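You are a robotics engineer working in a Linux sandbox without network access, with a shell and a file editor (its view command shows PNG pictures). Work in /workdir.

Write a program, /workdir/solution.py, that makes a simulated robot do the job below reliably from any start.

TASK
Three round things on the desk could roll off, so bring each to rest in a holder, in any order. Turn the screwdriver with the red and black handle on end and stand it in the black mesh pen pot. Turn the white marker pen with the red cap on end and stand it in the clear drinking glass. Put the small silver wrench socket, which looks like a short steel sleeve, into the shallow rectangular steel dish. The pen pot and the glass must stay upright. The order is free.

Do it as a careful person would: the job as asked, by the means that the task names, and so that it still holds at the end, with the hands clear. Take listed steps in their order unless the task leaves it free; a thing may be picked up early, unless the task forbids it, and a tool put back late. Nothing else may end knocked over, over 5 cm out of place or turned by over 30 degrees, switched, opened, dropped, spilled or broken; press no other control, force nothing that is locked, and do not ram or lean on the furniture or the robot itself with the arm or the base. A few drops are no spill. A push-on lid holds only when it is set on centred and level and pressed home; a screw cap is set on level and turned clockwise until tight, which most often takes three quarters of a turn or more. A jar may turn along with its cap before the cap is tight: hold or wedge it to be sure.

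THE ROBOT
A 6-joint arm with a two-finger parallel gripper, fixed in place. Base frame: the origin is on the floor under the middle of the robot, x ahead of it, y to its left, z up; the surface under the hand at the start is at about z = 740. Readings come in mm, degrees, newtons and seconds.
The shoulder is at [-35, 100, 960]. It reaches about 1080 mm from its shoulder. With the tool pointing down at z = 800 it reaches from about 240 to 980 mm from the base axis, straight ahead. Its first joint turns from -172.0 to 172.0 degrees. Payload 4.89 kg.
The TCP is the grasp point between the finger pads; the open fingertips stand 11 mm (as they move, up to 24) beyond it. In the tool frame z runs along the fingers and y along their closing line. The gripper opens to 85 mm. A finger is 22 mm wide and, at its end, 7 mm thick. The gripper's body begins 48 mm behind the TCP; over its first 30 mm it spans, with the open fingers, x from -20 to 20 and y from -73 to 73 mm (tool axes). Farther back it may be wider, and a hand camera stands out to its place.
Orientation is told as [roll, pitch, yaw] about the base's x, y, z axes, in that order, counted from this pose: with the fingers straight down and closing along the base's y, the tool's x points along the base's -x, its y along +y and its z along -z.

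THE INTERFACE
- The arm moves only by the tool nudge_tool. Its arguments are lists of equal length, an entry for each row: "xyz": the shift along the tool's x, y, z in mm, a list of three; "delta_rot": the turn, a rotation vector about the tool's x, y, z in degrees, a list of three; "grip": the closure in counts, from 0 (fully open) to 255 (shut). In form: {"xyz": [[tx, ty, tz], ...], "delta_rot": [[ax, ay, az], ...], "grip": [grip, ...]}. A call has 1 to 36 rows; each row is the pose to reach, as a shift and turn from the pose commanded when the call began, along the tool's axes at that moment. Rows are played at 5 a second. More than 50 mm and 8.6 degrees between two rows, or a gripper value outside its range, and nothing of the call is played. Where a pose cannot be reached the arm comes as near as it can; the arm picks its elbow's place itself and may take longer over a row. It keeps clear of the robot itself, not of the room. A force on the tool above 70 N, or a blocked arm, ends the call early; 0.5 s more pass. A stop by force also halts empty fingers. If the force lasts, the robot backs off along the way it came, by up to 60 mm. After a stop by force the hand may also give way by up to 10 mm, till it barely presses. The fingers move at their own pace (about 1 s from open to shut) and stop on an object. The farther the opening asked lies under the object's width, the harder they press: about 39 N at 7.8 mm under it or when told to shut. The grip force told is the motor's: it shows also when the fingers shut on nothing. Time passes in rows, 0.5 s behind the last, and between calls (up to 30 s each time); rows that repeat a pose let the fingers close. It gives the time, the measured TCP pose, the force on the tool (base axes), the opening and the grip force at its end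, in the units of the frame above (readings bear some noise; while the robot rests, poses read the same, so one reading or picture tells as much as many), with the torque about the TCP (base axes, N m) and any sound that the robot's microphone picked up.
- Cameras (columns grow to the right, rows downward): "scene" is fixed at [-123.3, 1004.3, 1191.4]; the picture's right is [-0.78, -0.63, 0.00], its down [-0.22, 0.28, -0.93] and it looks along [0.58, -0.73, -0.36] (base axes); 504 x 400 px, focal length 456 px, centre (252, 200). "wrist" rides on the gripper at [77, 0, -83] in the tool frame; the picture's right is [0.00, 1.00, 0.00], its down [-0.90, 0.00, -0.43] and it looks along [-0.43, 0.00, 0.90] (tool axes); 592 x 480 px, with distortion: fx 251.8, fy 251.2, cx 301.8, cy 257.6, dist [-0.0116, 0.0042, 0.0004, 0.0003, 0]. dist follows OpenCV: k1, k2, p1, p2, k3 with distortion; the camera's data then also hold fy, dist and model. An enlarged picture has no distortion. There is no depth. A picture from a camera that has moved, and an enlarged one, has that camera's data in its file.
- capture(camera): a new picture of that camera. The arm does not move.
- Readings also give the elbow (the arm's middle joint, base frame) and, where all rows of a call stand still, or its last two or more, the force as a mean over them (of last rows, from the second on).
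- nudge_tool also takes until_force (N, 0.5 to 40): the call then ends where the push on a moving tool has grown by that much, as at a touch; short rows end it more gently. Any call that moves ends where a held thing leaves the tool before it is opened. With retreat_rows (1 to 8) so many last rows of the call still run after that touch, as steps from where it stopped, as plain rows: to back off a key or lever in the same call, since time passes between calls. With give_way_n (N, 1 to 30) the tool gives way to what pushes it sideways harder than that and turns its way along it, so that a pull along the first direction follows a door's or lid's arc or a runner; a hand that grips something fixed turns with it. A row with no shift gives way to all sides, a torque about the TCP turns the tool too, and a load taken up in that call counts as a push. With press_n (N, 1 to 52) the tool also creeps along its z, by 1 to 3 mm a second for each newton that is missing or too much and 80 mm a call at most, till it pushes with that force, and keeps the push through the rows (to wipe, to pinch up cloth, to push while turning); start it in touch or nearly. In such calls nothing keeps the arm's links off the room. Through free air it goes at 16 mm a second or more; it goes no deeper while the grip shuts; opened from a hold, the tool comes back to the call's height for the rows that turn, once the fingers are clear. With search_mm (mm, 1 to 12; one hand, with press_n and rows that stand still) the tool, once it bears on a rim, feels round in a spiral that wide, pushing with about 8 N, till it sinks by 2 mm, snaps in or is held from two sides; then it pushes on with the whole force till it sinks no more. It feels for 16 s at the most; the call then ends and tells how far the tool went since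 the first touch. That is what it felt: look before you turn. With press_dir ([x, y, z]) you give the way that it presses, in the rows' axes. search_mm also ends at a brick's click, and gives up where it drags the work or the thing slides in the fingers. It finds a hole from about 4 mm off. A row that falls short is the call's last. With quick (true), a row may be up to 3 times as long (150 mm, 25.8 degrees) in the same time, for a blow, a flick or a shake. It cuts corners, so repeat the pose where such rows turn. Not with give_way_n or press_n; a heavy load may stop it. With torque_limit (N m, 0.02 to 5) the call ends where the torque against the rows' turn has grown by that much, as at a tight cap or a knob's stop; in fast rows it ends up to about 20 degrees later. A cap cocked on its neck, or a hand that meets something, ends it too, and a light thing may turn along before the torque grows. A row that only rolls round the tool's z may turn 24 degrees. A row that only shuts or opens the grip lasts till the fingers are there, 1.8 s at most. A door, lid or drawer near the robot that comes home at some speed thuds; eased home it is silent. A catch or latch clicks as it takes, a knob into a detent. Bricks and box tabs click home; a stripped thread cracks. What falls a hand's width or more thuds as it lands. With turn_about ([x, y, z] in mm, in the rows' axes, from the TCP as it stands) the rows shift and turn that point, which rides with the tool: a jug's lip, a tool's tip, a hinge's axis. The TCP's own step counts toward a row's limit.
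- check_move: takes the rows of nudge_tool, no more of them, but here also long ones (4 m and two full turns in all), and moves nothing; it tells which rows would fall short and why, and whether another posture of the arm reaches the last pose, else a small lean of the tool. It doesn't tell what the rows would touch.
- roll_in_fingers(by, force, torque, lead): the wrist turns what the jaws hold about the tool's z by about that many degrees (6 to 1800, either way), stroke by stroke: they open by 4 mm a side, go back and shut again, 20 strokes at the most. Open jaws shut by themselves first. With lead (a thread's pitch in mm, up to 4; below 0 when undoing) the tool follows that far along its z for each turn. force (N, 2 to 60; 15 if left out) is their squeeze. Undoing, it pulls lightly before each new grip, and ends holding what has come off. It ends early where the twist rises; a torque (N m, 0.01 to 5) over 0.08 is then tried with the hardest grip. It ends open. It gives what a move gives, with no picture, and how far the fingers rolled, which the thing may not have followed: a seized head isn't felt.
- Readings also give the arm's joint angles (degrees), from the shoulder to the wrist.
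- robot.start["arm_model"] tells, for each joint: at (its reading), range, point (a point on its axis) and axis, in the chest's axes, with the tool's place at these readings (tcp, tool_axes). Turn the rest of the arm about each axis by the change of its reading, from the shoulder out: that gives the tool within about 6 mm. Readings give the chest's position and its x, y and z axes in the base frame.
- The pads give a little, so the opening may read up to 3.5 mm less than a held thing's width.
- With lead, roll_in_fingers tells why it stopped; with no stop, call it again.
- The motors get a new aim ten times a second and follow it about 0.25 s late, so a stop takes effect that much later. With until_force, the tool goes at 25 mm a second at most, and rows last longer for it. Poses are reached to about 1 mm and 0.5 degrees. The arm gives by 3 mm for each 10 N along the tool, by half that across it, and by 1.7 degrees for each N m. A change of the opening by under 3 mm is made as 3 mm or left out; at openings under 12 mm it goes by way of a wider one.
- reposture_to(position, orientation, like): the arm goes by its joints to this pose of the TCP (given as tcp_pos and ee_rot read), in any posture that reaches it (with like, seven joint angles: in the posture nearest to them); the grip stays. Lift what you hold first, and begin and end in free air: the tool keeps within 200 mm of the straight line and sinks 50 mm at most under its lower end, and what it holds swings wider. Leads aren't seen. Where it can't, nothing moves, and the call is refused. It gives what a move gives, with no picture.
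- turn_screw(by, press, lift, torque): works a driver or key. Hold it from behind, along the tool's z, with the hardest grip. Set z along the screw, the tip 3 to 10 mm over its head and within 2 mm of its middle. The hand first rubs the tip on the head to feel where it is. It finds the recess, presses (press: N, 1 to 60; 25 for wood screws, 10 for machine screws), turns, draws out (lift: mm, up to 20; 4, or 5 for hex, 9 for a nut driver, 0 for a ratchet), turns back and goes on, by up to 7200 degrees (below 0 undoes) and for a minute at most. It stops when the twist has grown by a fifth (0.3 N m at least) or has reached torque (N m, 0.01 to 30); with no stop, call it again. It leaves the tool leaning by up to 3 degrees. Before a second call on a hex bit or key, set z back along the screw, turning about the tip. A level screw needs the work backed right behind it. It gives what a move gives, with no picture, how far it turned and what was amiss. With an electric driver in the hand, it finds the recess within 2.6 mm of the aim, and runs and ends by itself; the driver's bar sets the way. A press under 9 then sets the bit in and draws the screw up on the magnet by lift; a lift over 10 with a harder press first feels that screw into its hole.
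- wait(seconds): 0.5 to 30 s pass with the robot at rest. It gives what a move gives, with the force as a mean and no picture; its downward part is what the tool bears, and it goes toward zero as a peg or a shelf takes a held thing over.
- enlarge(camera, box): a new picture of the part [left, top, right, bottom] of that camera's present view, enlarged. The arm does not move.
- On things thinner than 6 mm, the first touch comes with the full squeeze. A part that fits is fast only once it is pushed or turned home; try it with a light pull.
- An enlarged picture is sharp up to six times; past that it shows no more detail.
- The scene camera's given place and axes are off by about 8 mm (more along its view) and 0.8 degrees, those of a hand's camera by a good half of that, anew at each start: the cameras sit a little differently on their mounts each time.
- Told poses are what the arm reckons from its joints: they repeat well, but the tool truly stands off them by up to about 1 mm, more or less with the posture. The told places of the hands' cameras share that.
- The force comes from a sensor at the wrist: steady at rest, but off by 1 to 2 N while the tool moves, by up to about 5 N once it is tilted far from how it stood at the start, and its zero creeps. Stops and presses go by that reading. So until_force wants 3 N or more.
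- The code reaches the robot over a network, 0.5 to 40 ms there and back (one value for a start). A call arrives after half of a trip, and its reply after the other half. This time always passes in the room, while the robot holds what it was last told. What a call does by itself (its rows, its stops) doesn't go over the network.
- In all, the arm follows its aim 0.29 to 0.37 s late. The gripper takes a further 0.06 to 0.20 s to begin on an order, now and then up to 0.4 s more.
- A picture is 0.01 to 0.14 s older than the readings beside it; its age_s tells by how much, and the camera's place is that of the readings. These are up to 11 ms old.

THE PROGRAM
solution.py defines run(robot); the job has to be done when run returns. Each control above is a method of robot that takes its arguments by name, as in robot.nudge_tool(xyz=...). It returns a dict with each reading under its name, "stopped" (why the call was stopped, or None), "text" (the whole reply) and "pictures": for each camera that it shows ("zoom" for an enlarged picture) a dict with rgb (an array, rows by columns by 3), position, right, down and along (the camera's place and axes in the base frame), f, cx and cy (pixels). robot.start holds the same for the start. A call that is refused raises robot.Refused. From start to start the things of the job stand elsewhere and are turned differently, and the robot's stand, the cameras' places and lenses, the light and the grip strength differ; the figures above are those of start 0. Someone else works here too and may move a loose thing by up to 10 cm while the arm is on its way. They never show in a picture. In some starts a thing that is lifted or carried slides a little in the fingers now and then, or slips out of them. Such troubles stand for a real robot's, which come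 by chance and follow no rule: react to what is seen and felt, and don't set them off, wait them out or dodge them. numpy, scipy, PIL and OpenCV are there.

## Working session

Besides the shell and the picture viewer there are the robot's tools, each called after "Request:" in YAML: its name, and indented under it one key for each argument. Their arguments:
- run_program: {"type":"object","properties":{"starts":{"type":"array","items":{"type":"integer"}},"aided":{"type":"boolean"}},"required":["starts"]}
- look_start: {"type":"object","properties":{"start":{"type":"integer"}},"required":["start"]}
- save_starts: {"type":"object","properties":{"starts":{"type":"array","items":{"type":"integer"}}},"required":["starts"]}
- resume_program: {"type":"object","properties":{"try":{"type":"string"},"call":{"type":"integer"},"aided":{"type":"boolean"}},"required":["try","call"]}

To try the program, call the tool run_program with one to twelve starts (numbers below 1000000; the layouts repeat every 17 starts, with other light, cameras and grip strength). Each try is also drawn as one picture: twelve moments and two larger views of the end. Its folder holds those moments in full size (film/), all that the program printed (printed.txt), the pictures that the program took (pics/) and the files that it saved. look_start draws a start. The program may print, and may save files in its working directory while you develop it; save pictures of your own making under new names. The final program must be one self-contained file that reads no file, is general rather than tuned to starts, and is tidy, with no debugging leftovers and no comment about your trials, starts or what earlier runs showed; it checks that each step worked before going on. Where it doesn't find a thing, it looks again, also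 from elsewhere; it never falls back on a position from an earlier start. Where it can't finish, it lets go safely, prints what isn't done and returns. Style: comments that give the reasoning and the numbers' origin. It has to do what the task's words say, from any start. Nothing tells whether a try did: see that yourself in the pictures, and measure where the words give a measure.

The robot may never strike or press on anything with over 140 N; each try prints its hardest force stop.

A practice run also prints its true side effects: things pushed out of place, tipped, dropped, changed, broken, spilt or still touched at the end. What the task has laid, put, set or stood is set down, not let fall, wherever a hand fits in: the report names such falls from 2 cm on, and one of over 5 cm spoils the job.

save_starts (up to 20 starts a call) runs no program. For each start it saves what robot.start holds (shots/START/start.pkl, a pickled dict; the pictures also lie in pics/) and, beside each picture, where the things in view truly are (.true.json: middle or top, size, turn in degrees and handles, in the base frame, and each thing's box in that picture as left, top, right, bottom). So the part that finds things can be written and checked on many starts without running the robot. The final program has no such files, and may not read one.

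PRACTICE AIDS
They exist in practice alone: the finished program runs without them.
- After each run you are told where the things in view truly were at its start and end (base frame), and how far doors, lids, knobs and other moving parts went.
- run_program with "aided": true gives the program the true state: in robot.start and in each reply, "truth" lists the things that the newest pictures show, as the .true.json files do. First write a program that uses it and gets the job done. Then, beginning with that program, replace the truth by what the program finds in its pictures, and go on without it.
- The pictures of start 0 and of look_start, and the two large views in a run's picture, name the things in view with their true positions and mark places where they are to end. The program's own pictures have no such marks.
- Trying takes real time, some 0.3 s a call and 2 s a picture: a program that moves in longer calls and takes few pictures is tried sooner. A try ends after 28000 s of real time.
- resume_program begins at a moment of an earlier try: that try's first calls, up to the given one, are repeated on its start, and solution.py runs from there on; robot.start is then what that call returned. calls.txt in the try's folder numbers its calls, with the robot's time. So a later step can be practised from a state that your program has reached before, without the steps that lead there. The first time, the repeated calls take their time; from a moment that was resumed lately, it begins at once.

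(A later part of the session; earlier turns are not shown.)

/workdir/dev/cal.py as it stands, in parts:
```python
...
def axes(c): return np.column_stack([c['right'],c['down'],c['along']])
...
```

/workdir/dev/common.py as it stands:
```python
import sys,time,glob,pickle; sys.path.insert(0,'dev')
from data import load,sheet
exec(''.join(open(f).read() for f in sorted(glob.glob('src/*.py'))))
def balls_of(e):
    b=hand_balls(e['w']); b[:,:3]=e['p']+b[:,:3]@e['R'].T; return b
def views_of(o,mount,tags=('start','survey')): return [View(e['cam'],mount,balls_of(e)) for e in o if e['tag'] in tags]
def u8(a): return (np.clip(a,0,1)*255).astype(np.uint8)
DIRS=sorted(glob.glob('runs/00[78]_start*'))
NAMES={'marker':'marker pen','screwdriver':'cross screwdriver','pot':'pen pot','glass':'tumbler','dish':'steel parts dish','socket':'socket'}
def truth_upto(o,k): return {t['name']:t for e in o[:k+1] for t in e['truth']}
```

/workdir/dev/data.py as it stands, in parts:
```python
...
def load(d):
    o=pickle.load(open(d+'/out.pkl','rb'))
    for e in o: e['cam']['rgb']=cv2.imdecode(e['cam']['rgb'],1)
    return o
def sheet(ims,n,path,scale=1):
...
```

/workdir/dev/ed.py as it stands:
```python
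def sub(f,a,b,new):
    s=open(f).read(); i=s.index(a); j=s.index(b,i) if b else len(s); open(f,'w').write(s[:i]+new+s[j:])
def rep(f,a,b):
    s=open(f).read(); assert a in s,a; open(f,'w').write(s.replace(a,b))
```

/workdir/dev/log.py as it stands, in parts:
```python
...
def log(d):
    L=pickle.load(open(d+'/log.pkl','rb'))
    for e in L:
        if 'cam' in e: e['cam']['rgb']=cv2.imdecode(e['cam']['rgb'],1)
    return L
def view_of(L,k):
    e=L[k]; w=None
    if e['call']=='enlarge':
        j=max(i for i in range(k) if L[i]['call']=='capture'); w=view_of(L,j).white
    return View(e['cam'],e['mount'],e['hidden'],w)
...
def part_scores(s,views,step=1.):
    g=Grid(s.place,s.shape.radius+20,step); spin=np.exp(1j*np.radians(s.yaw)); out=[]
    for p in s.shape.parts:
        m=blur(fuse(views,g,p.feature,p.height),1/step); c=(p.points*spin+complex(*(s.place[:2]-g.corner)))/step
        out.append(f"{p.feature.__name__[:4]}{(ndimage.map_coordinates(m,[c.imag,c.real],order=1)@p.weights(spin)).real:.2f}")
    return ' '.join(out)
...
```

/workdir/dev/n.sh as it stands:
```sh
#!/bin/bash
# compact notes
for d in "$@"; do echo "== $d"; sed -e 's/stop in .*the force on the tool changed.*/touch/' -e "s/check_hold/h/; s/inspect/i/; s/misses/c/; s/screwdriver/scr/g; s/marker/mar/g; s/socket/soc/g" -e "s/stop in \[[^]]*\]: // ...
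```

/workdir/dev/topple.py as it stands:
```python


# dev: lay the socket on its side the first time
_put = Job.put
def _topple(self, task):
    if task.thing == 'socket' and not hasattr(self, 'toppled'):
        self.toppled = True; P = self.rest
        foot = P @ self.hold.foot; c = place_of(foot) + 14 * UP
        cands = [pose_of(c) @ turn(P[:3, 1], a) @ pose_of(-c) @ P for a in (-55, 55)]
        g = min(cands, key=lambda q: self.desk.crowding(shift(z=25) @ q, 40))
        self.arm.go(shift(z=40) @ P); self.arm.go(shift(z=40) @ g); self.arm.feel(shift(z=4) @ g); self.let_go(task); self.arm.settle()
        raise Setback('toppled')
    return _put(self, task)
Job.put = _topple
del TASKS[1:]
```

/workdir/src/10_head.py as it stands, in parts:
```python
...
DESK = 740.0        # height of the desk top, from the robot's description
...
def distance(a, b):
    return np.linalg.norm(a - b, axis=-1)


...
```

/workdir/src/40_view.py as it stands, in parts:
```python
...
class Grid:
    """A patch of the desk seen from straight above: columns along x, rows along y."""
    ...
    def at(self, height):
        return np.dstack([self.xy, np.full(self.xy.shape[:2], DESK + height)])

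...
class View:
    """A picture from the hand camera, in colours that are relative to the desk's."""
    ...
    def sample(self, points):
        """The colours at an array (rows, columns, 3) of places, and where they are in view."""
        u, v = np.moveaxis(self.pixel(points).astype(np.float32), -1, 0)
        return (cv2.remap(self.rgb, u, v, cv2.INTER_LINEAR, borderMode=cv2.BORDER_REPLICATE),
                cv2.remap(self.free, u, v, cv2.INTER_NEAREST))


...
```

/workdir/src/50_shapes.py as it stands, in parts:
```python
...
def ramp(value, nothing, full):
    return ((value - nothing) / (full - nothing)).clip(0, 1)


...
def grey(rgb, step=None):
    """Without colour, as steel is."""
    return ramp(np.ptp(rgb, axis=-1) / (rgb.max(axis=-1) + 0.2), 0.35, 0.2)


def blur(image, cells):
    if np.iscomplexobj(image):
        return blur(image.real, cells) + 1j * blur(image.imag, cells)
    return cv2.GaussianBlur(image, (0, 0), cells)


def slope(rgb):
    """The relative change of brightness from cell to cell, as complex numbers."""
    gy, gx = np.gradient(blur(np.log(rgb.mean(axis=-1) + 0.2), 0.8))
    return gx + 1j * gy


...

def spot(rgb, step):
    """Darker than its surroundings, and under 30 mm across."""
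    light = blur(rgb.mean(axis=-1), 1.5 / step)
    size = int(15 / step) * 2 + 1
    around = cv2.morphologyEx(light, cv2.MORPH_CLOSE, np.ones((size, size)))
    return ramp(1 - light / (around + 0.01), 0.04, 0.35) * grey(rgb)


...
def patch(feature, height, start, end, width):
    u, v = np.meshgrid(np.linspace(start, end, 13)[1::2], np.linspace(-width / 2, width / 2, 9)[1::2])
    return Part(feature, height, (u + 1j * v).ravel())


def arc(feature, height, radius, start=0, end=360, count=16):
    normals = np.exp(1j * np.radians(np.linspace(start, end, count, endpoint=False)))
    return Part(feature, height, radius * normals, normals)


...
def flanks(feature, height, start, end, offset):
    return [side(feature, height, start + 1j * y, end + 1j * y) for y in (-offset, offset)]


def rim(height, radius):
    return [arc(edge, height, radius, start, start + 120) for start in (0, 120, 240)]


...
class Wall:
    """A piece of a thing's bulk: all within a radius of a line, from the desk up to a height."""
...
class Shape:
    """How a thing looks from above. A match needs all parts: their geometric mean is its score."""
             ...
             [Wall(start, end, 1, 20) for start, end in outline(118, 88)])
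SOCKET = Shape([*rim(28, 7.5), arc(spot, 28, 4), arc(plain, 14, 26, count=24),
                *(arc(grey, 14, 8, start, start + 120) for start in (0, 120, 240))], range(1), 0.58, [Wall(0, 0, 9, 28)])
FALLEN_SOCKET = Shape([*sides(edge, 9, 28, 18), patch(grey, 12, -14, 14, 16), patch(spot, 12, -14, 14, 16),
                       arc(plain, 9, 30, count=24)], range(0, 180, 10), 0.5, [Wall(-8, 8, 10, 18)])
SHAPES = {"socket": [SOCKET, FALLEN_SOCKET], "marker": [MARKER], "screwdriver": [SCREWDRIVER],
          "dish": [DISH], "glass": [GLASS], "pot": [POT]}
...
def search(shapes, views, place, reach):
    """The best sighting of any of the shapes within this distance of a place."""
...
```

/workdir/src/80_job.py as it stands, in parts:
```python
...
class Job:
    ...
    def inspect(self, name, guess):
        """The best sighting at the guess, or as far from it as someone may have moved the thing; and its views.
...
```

Request:
run_program:
  starts: [18,20,23,26]
  aided: true

```text
start 18: the program ran to its end; ended at 688 s after 350 calls; force stops 0; side effects: none; picture: runs/013_start18/film.png
truly, at the start (base frame, mm): cross screwdriver middle [902.0, 250.0, 755.0], turned -49.0 degrees; pen pot middle [569.0, 333.0, 789.0], turned 21.0 degrees; marker pen middle [419.0, 628.0, 749.0], turned 64.0 degrees; tumbler middle [482.0, 491.0, 786.0], turned 48.0 degrees; socket middle [651.0, 488.0, 754.0], turned -116.0 degrees; steel parts dish middle [857.0, 143.0, 750.0], turned -12.0 degrees
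truly, at the end (base frame, mm): cross screwdriver middle [902.0, 250.0, 755.0], turned -49.0 degrees; pen pot middle [570.0, 329.0, 789.0], turned 21.0 degrees; marker pen middle [419.0, 628.0, 749.0], turned 64.0 degrees; tumbler middle [482.0, 491.0, 786.0], turned 48.0 degrees; socket middle [657.0, 482.0, 748.0], turned 133.0 degrees; steel parts dish middle [857.0, 143.0, 750.0], turned -12.0 degrees; throttle stick middle [757.0, 612.0, 806.0], turned to -26.0 degrees (shut -26.0, open 26.0); rudder gimbal middle [767.0, 622.0, 777.0], turned to 0.0 degrees (shut 0.0, open 26.0); transmitter power switch middle [769.0, 564.0, 790.0], slid to 0.0 (shut 0.0, open 10.0); elevator stick middle [834.0, 555.0, 810.0], turned to 0.0 degrees (shut 0.0, open 26.0); steel box latch middle [788.0, 760.0, 817.0], turned to -0.0 degrees (shut 0.0, open 110.0); radio transmitter middle [802.0, 589.0, 768.0], turned -45.0 degrees; aileron gimbal middle [834.0, 555.0, 777.0], turned to 0.0 degrees (shut 0.0, open 26.0); motor hold switch middle [880.0, 574.0, 804.0], turned to 18.0 degrees (shut -18.0, open 18.0); kitchen scale tare button middle [597.0, 646.0, 759.0], slid to -0.0 (shut 0.0, open 2.0); kitchen scale middle [619.0, 746.0, 749.0], turned -45.0 degrees
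truly, parts that move: transmitter power switch slides from 0 (shut) to 10 (open) mm: 0 at the start, 0 to 0 on the way, 0 at the end; elevator stick turns from 0 (shut) to 26 (open) degrees: 0 at the start, 0 to 0 on the way, 0 at the end; throttle stick turns from -26 (shut) to 26 (open) degrees: -26 at the start, -26 to -26 on the way, -26 at the end; aileron gimbal turns from 0 (shut) to 26 (open) degrees: 0 at the start, 0 to 0 on the way, 0 at the end; motor hold switch turns from -18 (shut) to 18 (open) degrees: 18 at the start, 18 to 18 on the way, 18 at the end; rudder gimbal turns from 0 (shut) to 26 (open) degrees: 0 at the start, 0 to 0 on the way, 0 at the end; checker step key slides from 0 (shut) to 2 (open) mm: -0 at the start, -0 to -0 on the way, -0 at the end; kitchen scale tare button slides from 0 (shut) to 2 (open) mm: -0 at the start, -0 to -0 on the way, -0 at the end
Not done: the socket is not in the dish (the socket was not found).

start 20: the program ran to its end; ended at 368 s after 189 calls; force stops 0; side effects: none; picture: runs/013_start20/film.png
truly, at the start (base frame, mm): cross screwdriver middle [557.0, 283.0, 755.0], turned -136.0 degrees; pen pot middle [514.0, 419.0, 789.0], turned -56.0 degrees; marker pen middle [252.0, 645.0, 749.0], turned 104.0 degrees; tumbler middle [394.0, 578.0, 786.0], turned -10.0 degrees; socket middle [387.0, 328.0, 754.0], turned 40.0 degrees; steel parts dish middle [761.0, 95.0, 750.0], turned 145.0 degrees; kitchen scale tare button middle [526.0, 576.0, 759.0], slid to -0.0 (shut 0.0, open 2.0)
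truly, at the end (base frame, mm): cross screwdriver middle [557.0, 283.0, 755.0], turned -136.0 degrees; pen pot middle [514.0, 419.0, 789.0], turned -56.0 degrees; marker pen middle [252.0, 645.0, 749.0], turned 104.0 degrees; tumbler middle [394.0, 578.0, 786.0], turned -10.0 degrees; socket middle [382.0, 325.0, 748.0], turned 95.0 degrees; steel parts dish middle [761.0, 95.0, 750.0], turned 145.0 degrees; tester mode key middle [986.0, 460.0, 762.0], slid to -0.0 (shut 0.0, open 2.0); tester knob middle [963.0, 486.0, 770.0], turned to 0.0 degrees (shut -120.0, open 120.0); checker lead middle [919.0, 353.0, 743.0]; checker plug middle [979.0, 335.0, 745.0], turned -140.0 degrees; servo plug middle [969.0, 514.0, 771.0], turned -45.0 degrees; servo tester middle [979.0, 484.0, 751.0], turned -45.0 degrees; motor hold switch middle [809.0, 504.0, 804.0], turned to 18.0 degrees (shut -18.0, open 18.0); cell checker middle [841.0, 332.0, 749.0], turned -45.0 degrees; checker step key middle [849.0, 300.0, 759.0], slid to -0.0 (shut 0.0, open 2.0); servo horn middle [874.0, 551.0, 781.0], turned to 22.0 degrees (shut -70.0, open 70.0)
truly, parts that move: kitchen scale tare button slides from 0 (shut) to 2 (open) mm: -0 at the start, -0 to -0 on the way, -0 at the end; elevator stick turns from 0 (shut) to 26 (open) degrees: 0 at the start, 0 to 0 on the way, 0 at the end; transmitter power switch slides from 0 (shut) to 10 (open) mm: 0 at the start, 0 to 0 on the way, 0 at the end; aileron gimbal turns from 0 (shut) to 26 (open) degrees: 0 at the start, 0 to 0 on the way, 0 at the end; throttle stick turns from -26 (shut) to 26 (open) degrees: -26 at the start, -26 to -26 on the way, -26 at the end; motor hold switch turns from -18 (shut) to 18 (open) degrees: 18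 at the start, 18 to 18 on the way, 18 at the end; rudder gimbal turns from 0 (shut) to 26 (open) degrees: 0 at the start, 0 to 0 on the way, 0 at the end; checker step key slides from 0 (shut) to 2 (open) mm: -0 at the start, -0 to -0 on the way, -0 at the end
Not done: the socket is not in the dish (the socket was not found).

start 23: the program ran to its end; ended at 1029 s after 578 calls; force stops 0; side effects: none; picture: runs/013_start23/film.png
truly, at the start (base frame, mm): cross screwdriver middle [753.0, 258.0, 755.0], turned -75.0 degrees; pen pot middle [482.0, 291.0, 789.0], turned -46.0 degrees; marker pen middle [203.0, 667.0, 749.0], turned -32.0 degrees; tumbler middle [426.0, 540.0, 786.0], turned 20.0 degrees; socket middle [693.0, 35.0, 754.0], turned -55.0 degrees; steel parts dish middle [635.0, 141.0, 750.0], turned 109.0 degrees
truly, at the end (base frame, mm): cross screwdriver middle [753.0, 258.0, 755.0], turned -75.0 degrees; marker pen middle [203.0, 667.0, 749.0], turned -32.0 degrees; tumbler middle [426.0, 540.0, 786.0], turned 20.0 degrees; socket middle [691.0, 29.0, 748.0], turned 3.0 degrees; steel parts dish middle [635.0, 141.0, 750.0], turned 109.0 degrees; tester mode key middle [986.0, 460.0, 762.0], slid to -0.0 (shut 0.0, open 2.0); tester knob middle [963.0, 487.0, 770.0], turned to -3.2 degrees (shut -120.0, open 120.0); servo tester middle [979.0, 484.0, 751.0], turned -45.0 degrees; servo plug middle [969.0, 514.0, 771.0], turned -45.0 degrees; tester lead middle [1064.0, 496.0, 743.0]; servo lead middle [943.0, 567.0, 751.0]; checker lead middle [919.0, 353.0, 743.0]; checker plug middle [979.0, 335.0, 745.0], turned -140.0 degrees; servo middle [873.0, 541.0, 759.0], turned -45.0 degrees; servo horn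 middle [874.0, 551.0, 781.0], turned to 22.0 degrees (shut -70.0, open 70.0); tester plug middle [1126.0, 482.0, 745.0], turned -143.0 degrees
truly, parts that move: checker step key slides from 0 (shut) to 2 (open) mm: -0 at the start, -0 to -0 on the way, -0 at the end; elevator stick turns from 0 (shut) to 26 (open) degrees: 0 at the start, 0 to 0 on the way, 0 at the end; aileron gimbal turns from 0 (shut) to 26 (open) degrees: 0 at the start, 0 to 0 on the way, 0 at the end; throttle stick turns from -26 (shut) to 26 (open) degrees: -26 at the start, -26 to -26 on the way, -26 at the end; motor hold switch turns from -18 (shut) to 18 (open) degrees: 18 at the start, 18 to 18 on the way, 18 at the end; rudder gimbal turns from 0 (shut) to 26 (open) degrees: 0 at the start, 0 to 0 on the way, 0 at the end; kitchen scale tare button slides from 0 (shut) to 2 (open) mm: -0 at the start, -0 to -0 on the way, -0 at the end; transmitter power switch slides from 0 (shut) to 10 (open) mm: 0 at the start, 0 to 0 on the way, 0 at the end
Not done: the socket is not in the dish (the fingers met something over the socket).

start 26: the program ran to its end; ended at 593 s after 322 calls; force stops 0; side effects: none; picture: runs/013_start26/film.png
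truly, at the start (base frame, mm): cross screwdriver middle [817.0, 200.0, 755.0], turned -48.0 degrees; pen pot middle [556.0, 238.0, 789.0], turned 46.0 degrees; marker pen middle [263.0, 658.0, 749.0], turned -30.0 degrees; tumbler middle [582.0, 354.0, 786.0], turned -141.0 degrees; socket middle [460.0, 285.0, 754.0], turned 146.0 degrees; steel parts dish middle [808.0, 66.0, 750.0], turned 110.0 degrees
truly, at the end (base frame, mm): cross screwdriver middle [817.0, 200.0, 755.0], turned -48.0 degrees; pen pot middle [556.0, 238.0, 789.0], turned 46.0 degrees; marker pen middle [263.0, 658.0, 749.0], turned -30.0 degrees; tumbler middle [582.0, 354.0, 786.0], turned -141.0 degrees; socket middle [458.0, 285.0, 748.0], turned 89.0 degrees; steel parts dish middle [808.0, 66.0, 750.0], turned 110.0 degrees; tester mode key middle [983.0, 460.0, 762.0], slid to -0.0 (shut 0.0, open 2.0); tester knob middle [961.0, 487.0, 770.0], turned to -3.1 degrees (shut -120.0, open 120.0); servo tester middle [977.0, 484.0, 751.0], turned -47.0 degrees; servo plug middle [969.0, 514.0, 771.0], turned -47.0 degrees; tester lead middle [1063.0, 496.0, 743.0]; servo lead middle [942.0, 567.0, 751.0]; checker lead middle [919.0, 353.0, 743.0]; checker plug middle [979.0, 335.0, 745.0], turned -140.0 degrees; servo middle [873.0, 541.0, 759.0], turned -45.0 degrees; servo horn middle [874.0, 551.0, 781.0], turned to 22.0 degrees (shut -70.0, open 70.0)
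truly, parts that move: elevator stick turns from 0 (shut) to 26 (open) degrees: 0 at the start, 0 to 0 on the way, 0 at the end; aileron gimbal turns from 0 (shut) to 26 (open) degrees: 0 at the start, 0 to 0 on the way, 0 at the end; throttle stick turns from -26 (shut) to 26 (open) degrees: -26 at the start, -26 to -26 on the way, -26 at the end; motor hold switch turns from -18 (shut) to 18 (open) degrees: 18 at the start, 18 to 18 on the way, 18 at the end; rudder gimbal turns from 0 (shut) to 26 (open) degrees: 0 at the start, 0 to 0 on the way, 0 at the end; kitchen scale tare button slides from 0 (shut) to 2 (open) mm: -0 at the start, -0 to -0 on the way, -0 at the end; transmitter power switch slides from 0 (shut) to 10 (open) mm: 0 at the start, 0 to 0 on the way, 0 at the end; checker step key slides from 0 (shut) to 2 (open) mm: -0 at the start, -0 to -0 on the way, -0 at the end
Not done: the socket is not in the dish (the fingers met something over the socket).
```

```bash
cd /workdir
for s in 18 20 23 26; do dev/n.sh runs/013_start$s | tr ';' '\n' | grep ' i soc' | head -7 | tr '\n' ';'; echo; done
cat > dev/v15.py <<'E'
exec(open('dev/log.py').read())
ims=[]
for d in sys.argv[1:]:
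    L=log(d); ks=[k for k,e in enumerate(L) if e['call']=='enlarge' and 'inspect(socket)' in e['stack'] and e['truth']['socket']['centre'][2]<751][:2]
    V=[view_of(L,k) for k in ks]; t=L[ks[0]]['truth']['socket']
    for v in V: ims.append(u8(v.sample(Grid(t['centre'],32,.33).at(10))[0]*.9))
    s=search([FALLEN_SOCKET],V,np.r_[t['centre'][:2],DESK],15); print(t['yaw'],t['tilt'],t['size'],(s.place-t['centre']).round(),round(s.yaw),part_scores(s,V,.5))
L=log('runs/013_start26'); ks=[k for k,e in enumerate(L) if e['call']=='enlarge' and 'inspect(socket)' in e['stack'] and np.linalg.norm(e['pose'][:2,3]-[960,480])<170][-2:]
V=[view_of(L,k) for k in ks]
for v in V: ims.append(u8(v.sample(Grid([963,487],48,.5).at(20))[0]*.9))
for sh in SHAPES['socket']:
    s=search([sh],V,np.array([963,487,DESK]),25); print(s.place.round(),round(s.score,2),part_scores(s,V,.5))
sheet(ims,5,'pics/s.png',1)
E
python dev/v15.py runs/013_start*
```

```text
32 i soc 0.72 e2;58 i soc 0.49 e10;97 i soc 0.29 e249;115 i soc 0.48 e175;133 i soc 0.38 e381;159 i soc 0.47 e171;171 i soc 0.32 e675;
32 i soc 0.65 e2;64 i soc 0.37 e2;103 i soc 0.43 e363;121 i soc 0.41 e549;139 i soc 0.30 e598;165 i soc 0.41 e378;183 i soc 0.57 e619;
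32 i soc 0.73 e2;58 i soc 0.45 e2;96 i soc 0.29 e325;102 i soc 0.48 e513;129 i soc 0.29 e382;147 i soc 0.59 e522;153 i soc 0.35 e401;
32 i soc 0.66 e2;64 i soc 0.42 e2;103 i soc 0.40 e373;115 i soc 0.59 e555;121 i soc 0.43 e510;136 i soc 0.58 e555;154 i soc 0.58 e555;
133.0 90 [19.0, 18.0, 28.0] [ 1.  0. -8.] 46 edge0.10 edge0.27 edge0.22 edge0.25 grey1.00 spot0.78 plai1.00
95.0 90 [19.0, 18.0, 28.0] [ 2. -0. -8.] 6 edge0.15 edge0.28 edge0.20 edge0.29 grey1.00 spot0.61 plai0.65
3.0 90 [19.0, 18.0, 28.0] [ 1. -1. -8.] 92 edge0.20 edge0.46 edge0.23 edge0.28 grey1.00 spot0.81 plai0.72
89.0 90 [19.0, 18.0, 28.0] [ 1. -1. -8.] 0 edge0.16 edge0.21 edge0.21 edge0.48 grey1.00 spot0.66 plai1.00
[958. 485. 740.] 0.42 edge0.02 edge0.48 edge0.20 spot1.00 plai0.42 grey1.00 grey0.92 grey0.98
[971. 491. 740.] 0.26 edge0.14 edge0.11 edge0.20 edge0.16 grey1.00 spot0.90 plai0.18
```

View /workdir/pics/s.png

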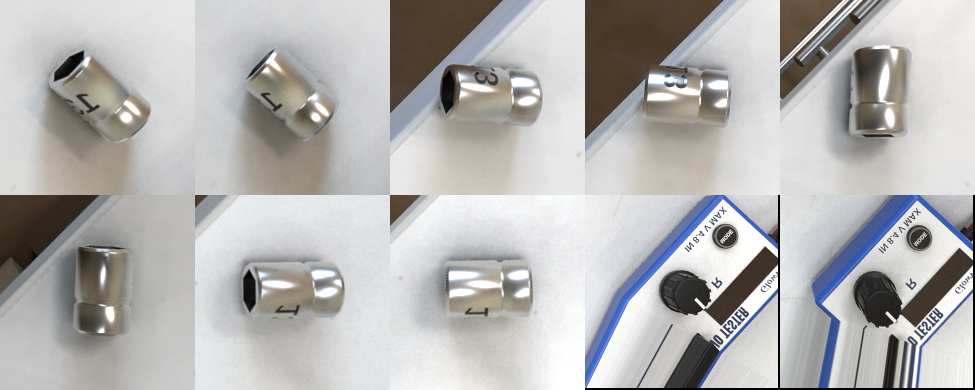

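```bash
cd /workdir; cat > dev/mk_soc.py <<'E'
exec(open('dev/log.py').read())
D=[]
for d in sorted(glob.glob('runs/01[1-9]_start*')+glob.glob('runs/02*_start*')):
    if not glob.glob(d+'/log.pkl'): continue
    L=log(d); ks=[k for k,e in enumerate(L) if e['call']=='enlarge' and 'inspect(socket)' in e['stack']]; done=[]
    for a,b in zip(ks[::2],ks[1::2]):
        v=view_of(L,a); h,w=v.free.shape; ray=v.axes@np.r_[(np.array([w,h])/2-v.centre)/v.focal,1]; c=v.eye+ray*(DESK+14-v.eye[2])/ray[2]; c[2]=DESK
        t=L[b]['truth']['socket']
        if t is None: continue
        e=distance(c[:2],np.array(t['centre'][:2])); ind=distance(np.array(L[b]['truth']['dish']['centre']),np.array(t['centre']))<60
        lab='false' if e>45 else None if e>14 or ind else 'up' if t['centre'][2]>751 else 'down'
        if lab and not any(l==lab and distance(c,x)<12 for l,x in done):
            done.append((lab,c)); D.append((d[5:],lab,c,t['centre'],[dict(vars(view_of(L,k)),picture=None) for k in(a,b)]))
pickle.dump(D,open('/tmp/soc.pkl','wb')); print({l:sum(x[1]==l for x in D) for l in('up','down','false')})
E
cat > dev/e_soc.py <<'E'
exec(open('dev/log.py').read())
from multiprocessing import Pool
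D=pickle.load(open('/tmp/soc.pkl','rb'))
def mk(d): v=View.__new__(View); v.__dict__.update(d); return v
def one(i):
    cv2.setNumThreads(1); n,lab,c,t,V=D[i]; V=[mk(v) for v in V]; out=[]
    for sh in SHAPES['socket']:
        s=search([sh],V,c,15); out.append((round(s.score,2),round(float(distance(s.place[:2],np.array(t[:2])))),s.place[:2].round().astype(int).tolist(),part_scores(s,V,.5)))
    return lab,out
R=Pool(2).map(one,range(len(D)))
for j,name in enumerate(('UP','DOWN')):
    for lab in('up','down','false'):
        r=sorted([o[j] for l,o in R if l==lab],reverse=lab!=name.lower())
        print(name,lab,[(float(x[0]),x[1]) if lab!='false' else float(x[0]) for x in r[:6]])
        for x in r[:3 if lab=='false' else 1 if lab==name.lower() else 0]: print('    ',x[2],x[3])
E
python dev/mk_soc.py; python - <<'E'
exec(open('dev/ed.py').read())
S='src/50_shapes.py'
rep(S,'def blur(','''def silver(rgb, step=None):
    """Grey, and not as dark as black plastic."""
    return grey(rgb) * ramp(rgb.max(axis=-1), 0.2, 0.4)


def blur(''')
rep(S,'def spot(','''def busy(rgb, step=None):
    """Full of highlights and dark streaks, as chrome is."""
    return ramp(blur(np.abs(slope(rgb)), 1.5), 0.01, 0.05)


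def spot(''')
sub(S,'SOCKET = Shape','SHAPES =','''SOCKET = Shape([*rim(28, 7.5), arc(spot, 28, 4), arc(plain, 14, 26, count=24), arc(plain, 14, 38, count=24),
                *(arc(silver, 20, 8, start, start + 120) for start in (0, 120, 240))], range(1), 0.58, [Wall(0, 0, 9, 28)])
FALLEN_SOCKET = Shape([*(patch(feature, 12, 0, end, 16) for feature in (silver, spot, busy) for end in (-15, 15)),
                       *flanks(plain, 9, -14, 14, 15), arc(plain, 9, 22, count=24), arc(plain, 9, 34, count=24)],
                      range(0, 180, 10), 0.5, [Wall(-8, 8, 10, 18)])
''')
E
python dev/e_soc.py
```

```text
{'up': 14, 'down': 4, 'false': 69}
UP up [(0.59, 2), (0.61, 1), (0.62, 1), (0.62, 2), (0.62, 3), (0.62, 3)]
     [389, 327] edge0.42 edge0.44 edge0.41 spot0.54 plai0.80 plai0.66 silv0.61 silv0.95 silv0.93
UP down [(0.51, 10), (0.4, 11), (0.37, 13), (0.31, 7)]
UP false [0.58, 0.57, 0.57, 0.56, 0.54, 0.44]
     [1056, 528] edge0.33 edge0.33 edge0.33 spot0.99 plai0.69 plai0.53 silv0.72 silv0.80 silv0.84
     [985, 459] edge0.28 edge0.32 edge0.30 spot0.99 plai0.58 plai0.58 silv0.70 silv1.00 silv0.96
     [987, 459] edge0.28 edge0.33 edge0.32 spot0.99 plai0.58 plai0.58 silv0.68 silv0.99 silv0.95
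DOWN up [(0.85, 3), (0.83, 2), (0.83, 2), (0.83, 0), (0.83, 0), (0.82, 3)]
DOWN down [(0.76, 4), (0.83, 4), (0.83, 5), (0.87, 2)]
     [386, 324] silv0.96 silv1.00 spot0.53 spot0.62 busy0.82 busy0.77 plai0.77 plai0.95 plai0.72 plai0.64
DOWN false [0.8, 0.79, 0.75, 0.74, 0.7, 0.7]
     [844, 664] silv0.79 silv0.78 spot0.74 spot0.80 busy0.87 busy0.85 plai0.91 plai0.94 plai0.67 plai0.71
     [554, 976] silv0.99 silv0.97 spot0.53 spot0.66 busy0.76 busy0.52 plai1.00 plai0.98 plai0.92 plai0.83
     [996, 381] silv0.76 silv0.75 spot0.63 spot0.53 busy0.65 busy0.61 plai1.00 plai0.99 plai0.83 plai0.84
```

```bash
cd /workdir && wc -l src/*.py && cat src/10_head.py src/20_arm.py src/30_hand.py
```

```text
   76 src/10_head.py
  127 src/20_arm.py
   37 src/30_hand.py
  139 src/40_view.py
  304 src/50_shapes.py
   81 src/60_desk.py
   64 src/65_hold.py
  173 src/70_plan.py
  305 src/80_job.py
 1306 total
"""Put a socket into a dish, stand a marker in a glass and a screwdriver in a pen pot.

The hand camera sweeps the desk; the sweep also tells how the camera sits on its
mount. Each thing is looked at afresh just before it is gripped, each holder just
before it is used, and the result after every release. Hand poses are chosen for
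reach and for room, against a model of the hand and a map of the desk.

Units are mm, degrees and newtons; places are in the base frame unless told otherwise.
A pose is a 4 x 4 matrix, and most functions take whole stacks of them.
"""
from contextlib import suppress
from dataclasses import dataclass, replace
from itertools import combinations, product

import cv2
import numpy as np
from scipy import ndimage
from scipy.optimize import least_squares, minimize
from scipy.spatial.transform import Rotation

X, Y, UP = np.eye(3)
DESK = 740.0        # height of the desk top, from the robot's description
WORK_CENTRE, WORK_HALF = (550, 400), 600        # a square round the part of the desk that is in reach


class Setback(Exception):
    """A step did not work out, and the job has to be taken up again by looking."""


class DeadEnd(Setback):
    """A setback that trying again at once will not mend."""


# ---------------------------------------------------------------- geometry

def unit(v):
    return v / np.linalg.norm(v, axis=-1, keepdims=True)


def dot(a, b):
    return (a * b).sum(axis=-1)


def distance(a, b):
    return np.linalg.norm(a - b, axis=-1)


def heading(degrees):
    """The level unit vector at this angle from the base's x."""
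    return np.array([np.cos(np.radians(degrees)), np.sin(np.radians(degrees)), 0.0])


def pose_of(place, axes=np.eye(3)):
    pose = np.zeros((*np.broadcast_shapes(np.shape(place)[:-1], axes.shape[:-2]), 4, 4))
    pose[..., :3, :3], pose[..., :3, 3], pose[..., 3, 3] = axes, place, 1
    return pose


def place_of(pose):
    return pose[..., :3, 3]


def shift(x=0.0, y=0.0, z=0.0):
    return pose_of([x, y, z])


def turn(axis, degrees):
    return pose_of(np.zeros(3), Rotation.from_rotvec(np.multiply.outer(degrees, axis), degrees=True).as_matrix())


def carried(pose, balls):
    """Balls (x, y, z, radius), given in the frame of a pose, as seen from outside it."""
    centres = balls[:, :3] @ np.swapaxes(pose[..., :3, :3], -1, -2) + place_of(pose)[..., None, :]
    return np.concatenate([centres, np.broadcast_to(balls[:, 3:], (*centres.shape[:-1], 1))], axis=-1)


# ---------------------------------------------------------------- the arm

# From the robot's arm model: where the first two joint axes cross, how far the wrist
# stands beside the arm's plane, and the lengths from joint to joint and on to the TCP.
SHOULDER = np.array([60.0, 0.0, 960.0])
ASIDE, UPPER_ARM, FOREARM, LINK, TOOL = 134, 425, 392, 100, 242
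# Elbow, wrist bend and roll: their ranges, less the ends where the arm is stretched,
# folded onto itself or has two wrist axes in line.
JOINTS_LOW, JOINTS_HIGH = np.array([14, 25, -172]), np.array([145, 155, 172])


def wrist_of(place, z):
    """The wrist's centre, the normal of the arm's plane and the direction of the short wrist link."""
    centre = place - TOOL * z
    x, y, _ = np.moveaxis(centre - SHOULDER, -1, 0)
    swing = np.arctan2(y, x) - np.arcsin(ASIDE / np.maximum(np.hypot(x, y), ASIDE))
    normal = np.stack([-np.sin(swing), np.cos(swing), 0 * swing], axis=-1)
    return centre, normal, unit(np.cross(z, normal))


def joints(pose):
    """The angles of the three joints that limit this job: elbow, wrist bend and roll."""
    x, z = pose[..., :3, 0], pose[..., :3, 2]
    centre, normal, link = wrist_of(place_of(pose), z)
    span = centre - LINK * link - ASIDE * normal - SHOULDER
    elbow = np.arccos(((dot(span, span) - UPPER_ARM ** 2 - FOREARM ** 2) / (2 * UPPER_ARM * FOREARM)).clip(-1, 1))
    roll = np.arctan2(dot(np.cross(x, link), z), -dot(x, link))
    return np.degrees(np.stack([elbow, np.arccos(dot(z, normal)), roll], axis=-1))


def slack(pose):
    """How far the joints are from their nearest limits; below zero, the pose can't be taken."""
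    angles = joints(pose)
    return np.minimum(angles - JOINTS_LOW, JOINTS_HIGH - angles).min(axis=-1)


def aimed(place, z, roll):
    """The pose with the tool along z and the last joint at roll; at 0 the camera is on the arm's side."""
    x = -wrist_of(place, z)[2]
    return pose_of(place, np.stack([x, np.cross(z, x), z], axis=-1)) @ turn(UP, roll)


def between(start, goal, step=30):
    """Poses along a straight line. The roll is taken from the joint, so it never winds past its stop."""
    rolls = joints(np.array([start, goal]))[:, 2]

    def cut(rows):
        share = np.linspace(0, 1, rows + 1)
        mixed = start + share[:, None, None] * (goal - start)
        return aimed(place_of(mixed), unit(mixed[:, :3, 2]), np.interp(share, [0, 1], rolls))

    # 6.5 degrees a row, where the tool turns fastest, keeps well under the 8.6 allowed.
    fine = Rotation.from_matrix(cut(40)[:, :3, :3])
    swing = 40 * np.degrees((fine[:-1].inv() * fine[1:]).magnitude().max())
    return cut(int(max(np.linalg.norm(place_of(goal - start)) / step, swing / 6.5)) + 1)[1:]


def raised(pose, height):
    """The pose lifted to at least this height over the desk, and drawn in where that is out of reach."""
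    lifted = shift(z=max(0, DESK + height - pose[2, 3])) @ pose
    inward = shift(*unit((SHOULDER - place_of(pose)) * [1, 1, 0]) * 4)
    while lifted[2, 3] > pose[2, 3] and joints(lifted)[0] <= JOINTS_LOW[0]:
        lifted = inward @ lifted
    return lifted


def arm_balls(pose):
    """The wrist housings and the forearm's end as balls; their sizes are from the scene picture."""
    z = pose[..., :3, 2]
    centre, normal, link = wrist_of(place_of(pose), z)
    joint = centre - LINK * link
    centres = np.stack([centre, joint, joint - ASIDE / 2 * normal, joint - ASIDE * normal], axis=-2)
    return np.concatenate([centres, np.full((*centres.shape[:-1], 1), 62.0)], axis=-1)


class Arm:
    """Moves in absolute poses, on top of the robot's relative rows."""

    def __init__(self, robot):
        self.robot, self.reading, self.closure = robot, robot.start, 0

    @property
    def pose(self):
        axes = Rotation.from_euler("xyz", self.reading["ee_rot"], degrees=True).as_matrix() * [-1, 1, -1]
        return pose_of(self.reading["tcp_pos"], axes)

    @property
    def opening(self):
        return self.reading["grip_width"]

    def play(self, poses, **stops):
        """Go through the poses; gives the reason if the robot stopped on the way."""
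        for first in range(0, len(poses), 28):       # under half a turn in one call
            rows = np.linalg.inv(self.pose) @ poses[first:first + 28]
            try:
                self.reading = self.robot.nudge_tool(
                    xyz=place_of(rows).tolist(), grip=[self.closure] * len(rows),
                    delta_rot=Rotation.from_matrix(rows[:, :3, :3]).as_rotvec(degrees=True).tolist(), **stops)
            except self.robot.Refused as refusal:
                raise Setback(f"a move was refused ({refusal})") from refusal
            if self.reading["stopped"]:
                return self.reading["stopped"]
        return None

    def follow(self, poses):
        stopped = self.play(poses)
        if stopped or np.linalg.norm(place_of(self.pose - poses[-1])) > 10:
            raise Setback(f"a move ended early ({stopped})")

    def go(self, goal, step=30):
        self.follow(between(self.pose, goal, step))

    def feel(self, goal, step=4):
        """Move slowly and stop at a touch, the lightest that the sensor tells; gives the way left to go."""
        self.play(between(self.pose, goal, step), until_force=4)
        return np.linalg.norm(place_of(self.pose - goal))

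    def set_opening(self, opening):
        """The table holds openings that were read at these counts."""
        self.closure = int(np.interp(opening, [0, 15.1, 32.5, 48.4, 65.3, 85], [255, 210, 160, 110, 60, 0]))
        self.play(self.pose[None])

    def settle(self):
        """Give the fingers time to shut, should they have lost what they held."""
        self.reading = self.robot.wait(seconds=1)


# ---------------------------------------------------------------- the hand's shape

CAMERA = np.array([77.0, 0.0, -83.0])       # its told place in the tool frame
PADS = 16       # so many of the hand's balls are its finger pads, which may come close to the desk


def fingertip(opening):
    """How far the fingertips stand beyond the TCP: they swing forward as they shut."""
    return np.interp(opening, [0, 32, 48, 65, 85], [24, 23.5, 21, 17.5, 11])


def pad_corners(opening):
    """Points (x, y, z, 0) round the ends of the pads' inner faces, whose corners are rounded by 4 mm."""
    return np.array([(a * (7 + 4 * np.cos(t)), b * opening / 2, fingertip(opening) - 4 + 4 * np.sin(t), 0)
                     for b in (-1, 1) for a in (-1, 1) for t in np.radians(range(0, 91, 15))])


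def hand_balls(opening):
    """The hand as balls (x, y, z, radius) in the tool frame, the pads first.

    The sizes are the description's, filled in from enlarged pictures of the hand.
    """
    gap, tip = opening / 2, fingertip(opening)
    knuckle = np.array([gap + 24, tip - 46])
    crank = np.array([54 + 0.11 * opening, -62 - 0.3 * opening])
    root, pivot = np.array([gap + 9, tip - 44]), np.array([13.0, -85.0])
    both = (-1, 1)
    balls = [(5 * a, b * (gap + 6), tip - back, 6.5) for back in (6.5, 15, 24, 33) for a in both for b in both]
    for t in np.linspace(0, 1, 5):
        for (y, z), x, r in ((knuckle + t * (crank - knuckle), 5, 10), (root + t * (pivot - root), 12, 9)):
            balls += [(a * x, b * y, z, r) for a in both for b in both]
    balls += [(0, b * 18, -68, 21) for b in both] + [(0, b * 40, -88, 14) for b in both]
    balls += [(0, 0, z, 39) for z in range(-115, -220, -25)]
    balls += [(-42, 0, -101, 23), (55, 0, -115, 14), (80, 0, -100, 27)]     # rear lug, bracket, camera
    return np.array(balls, float)
```

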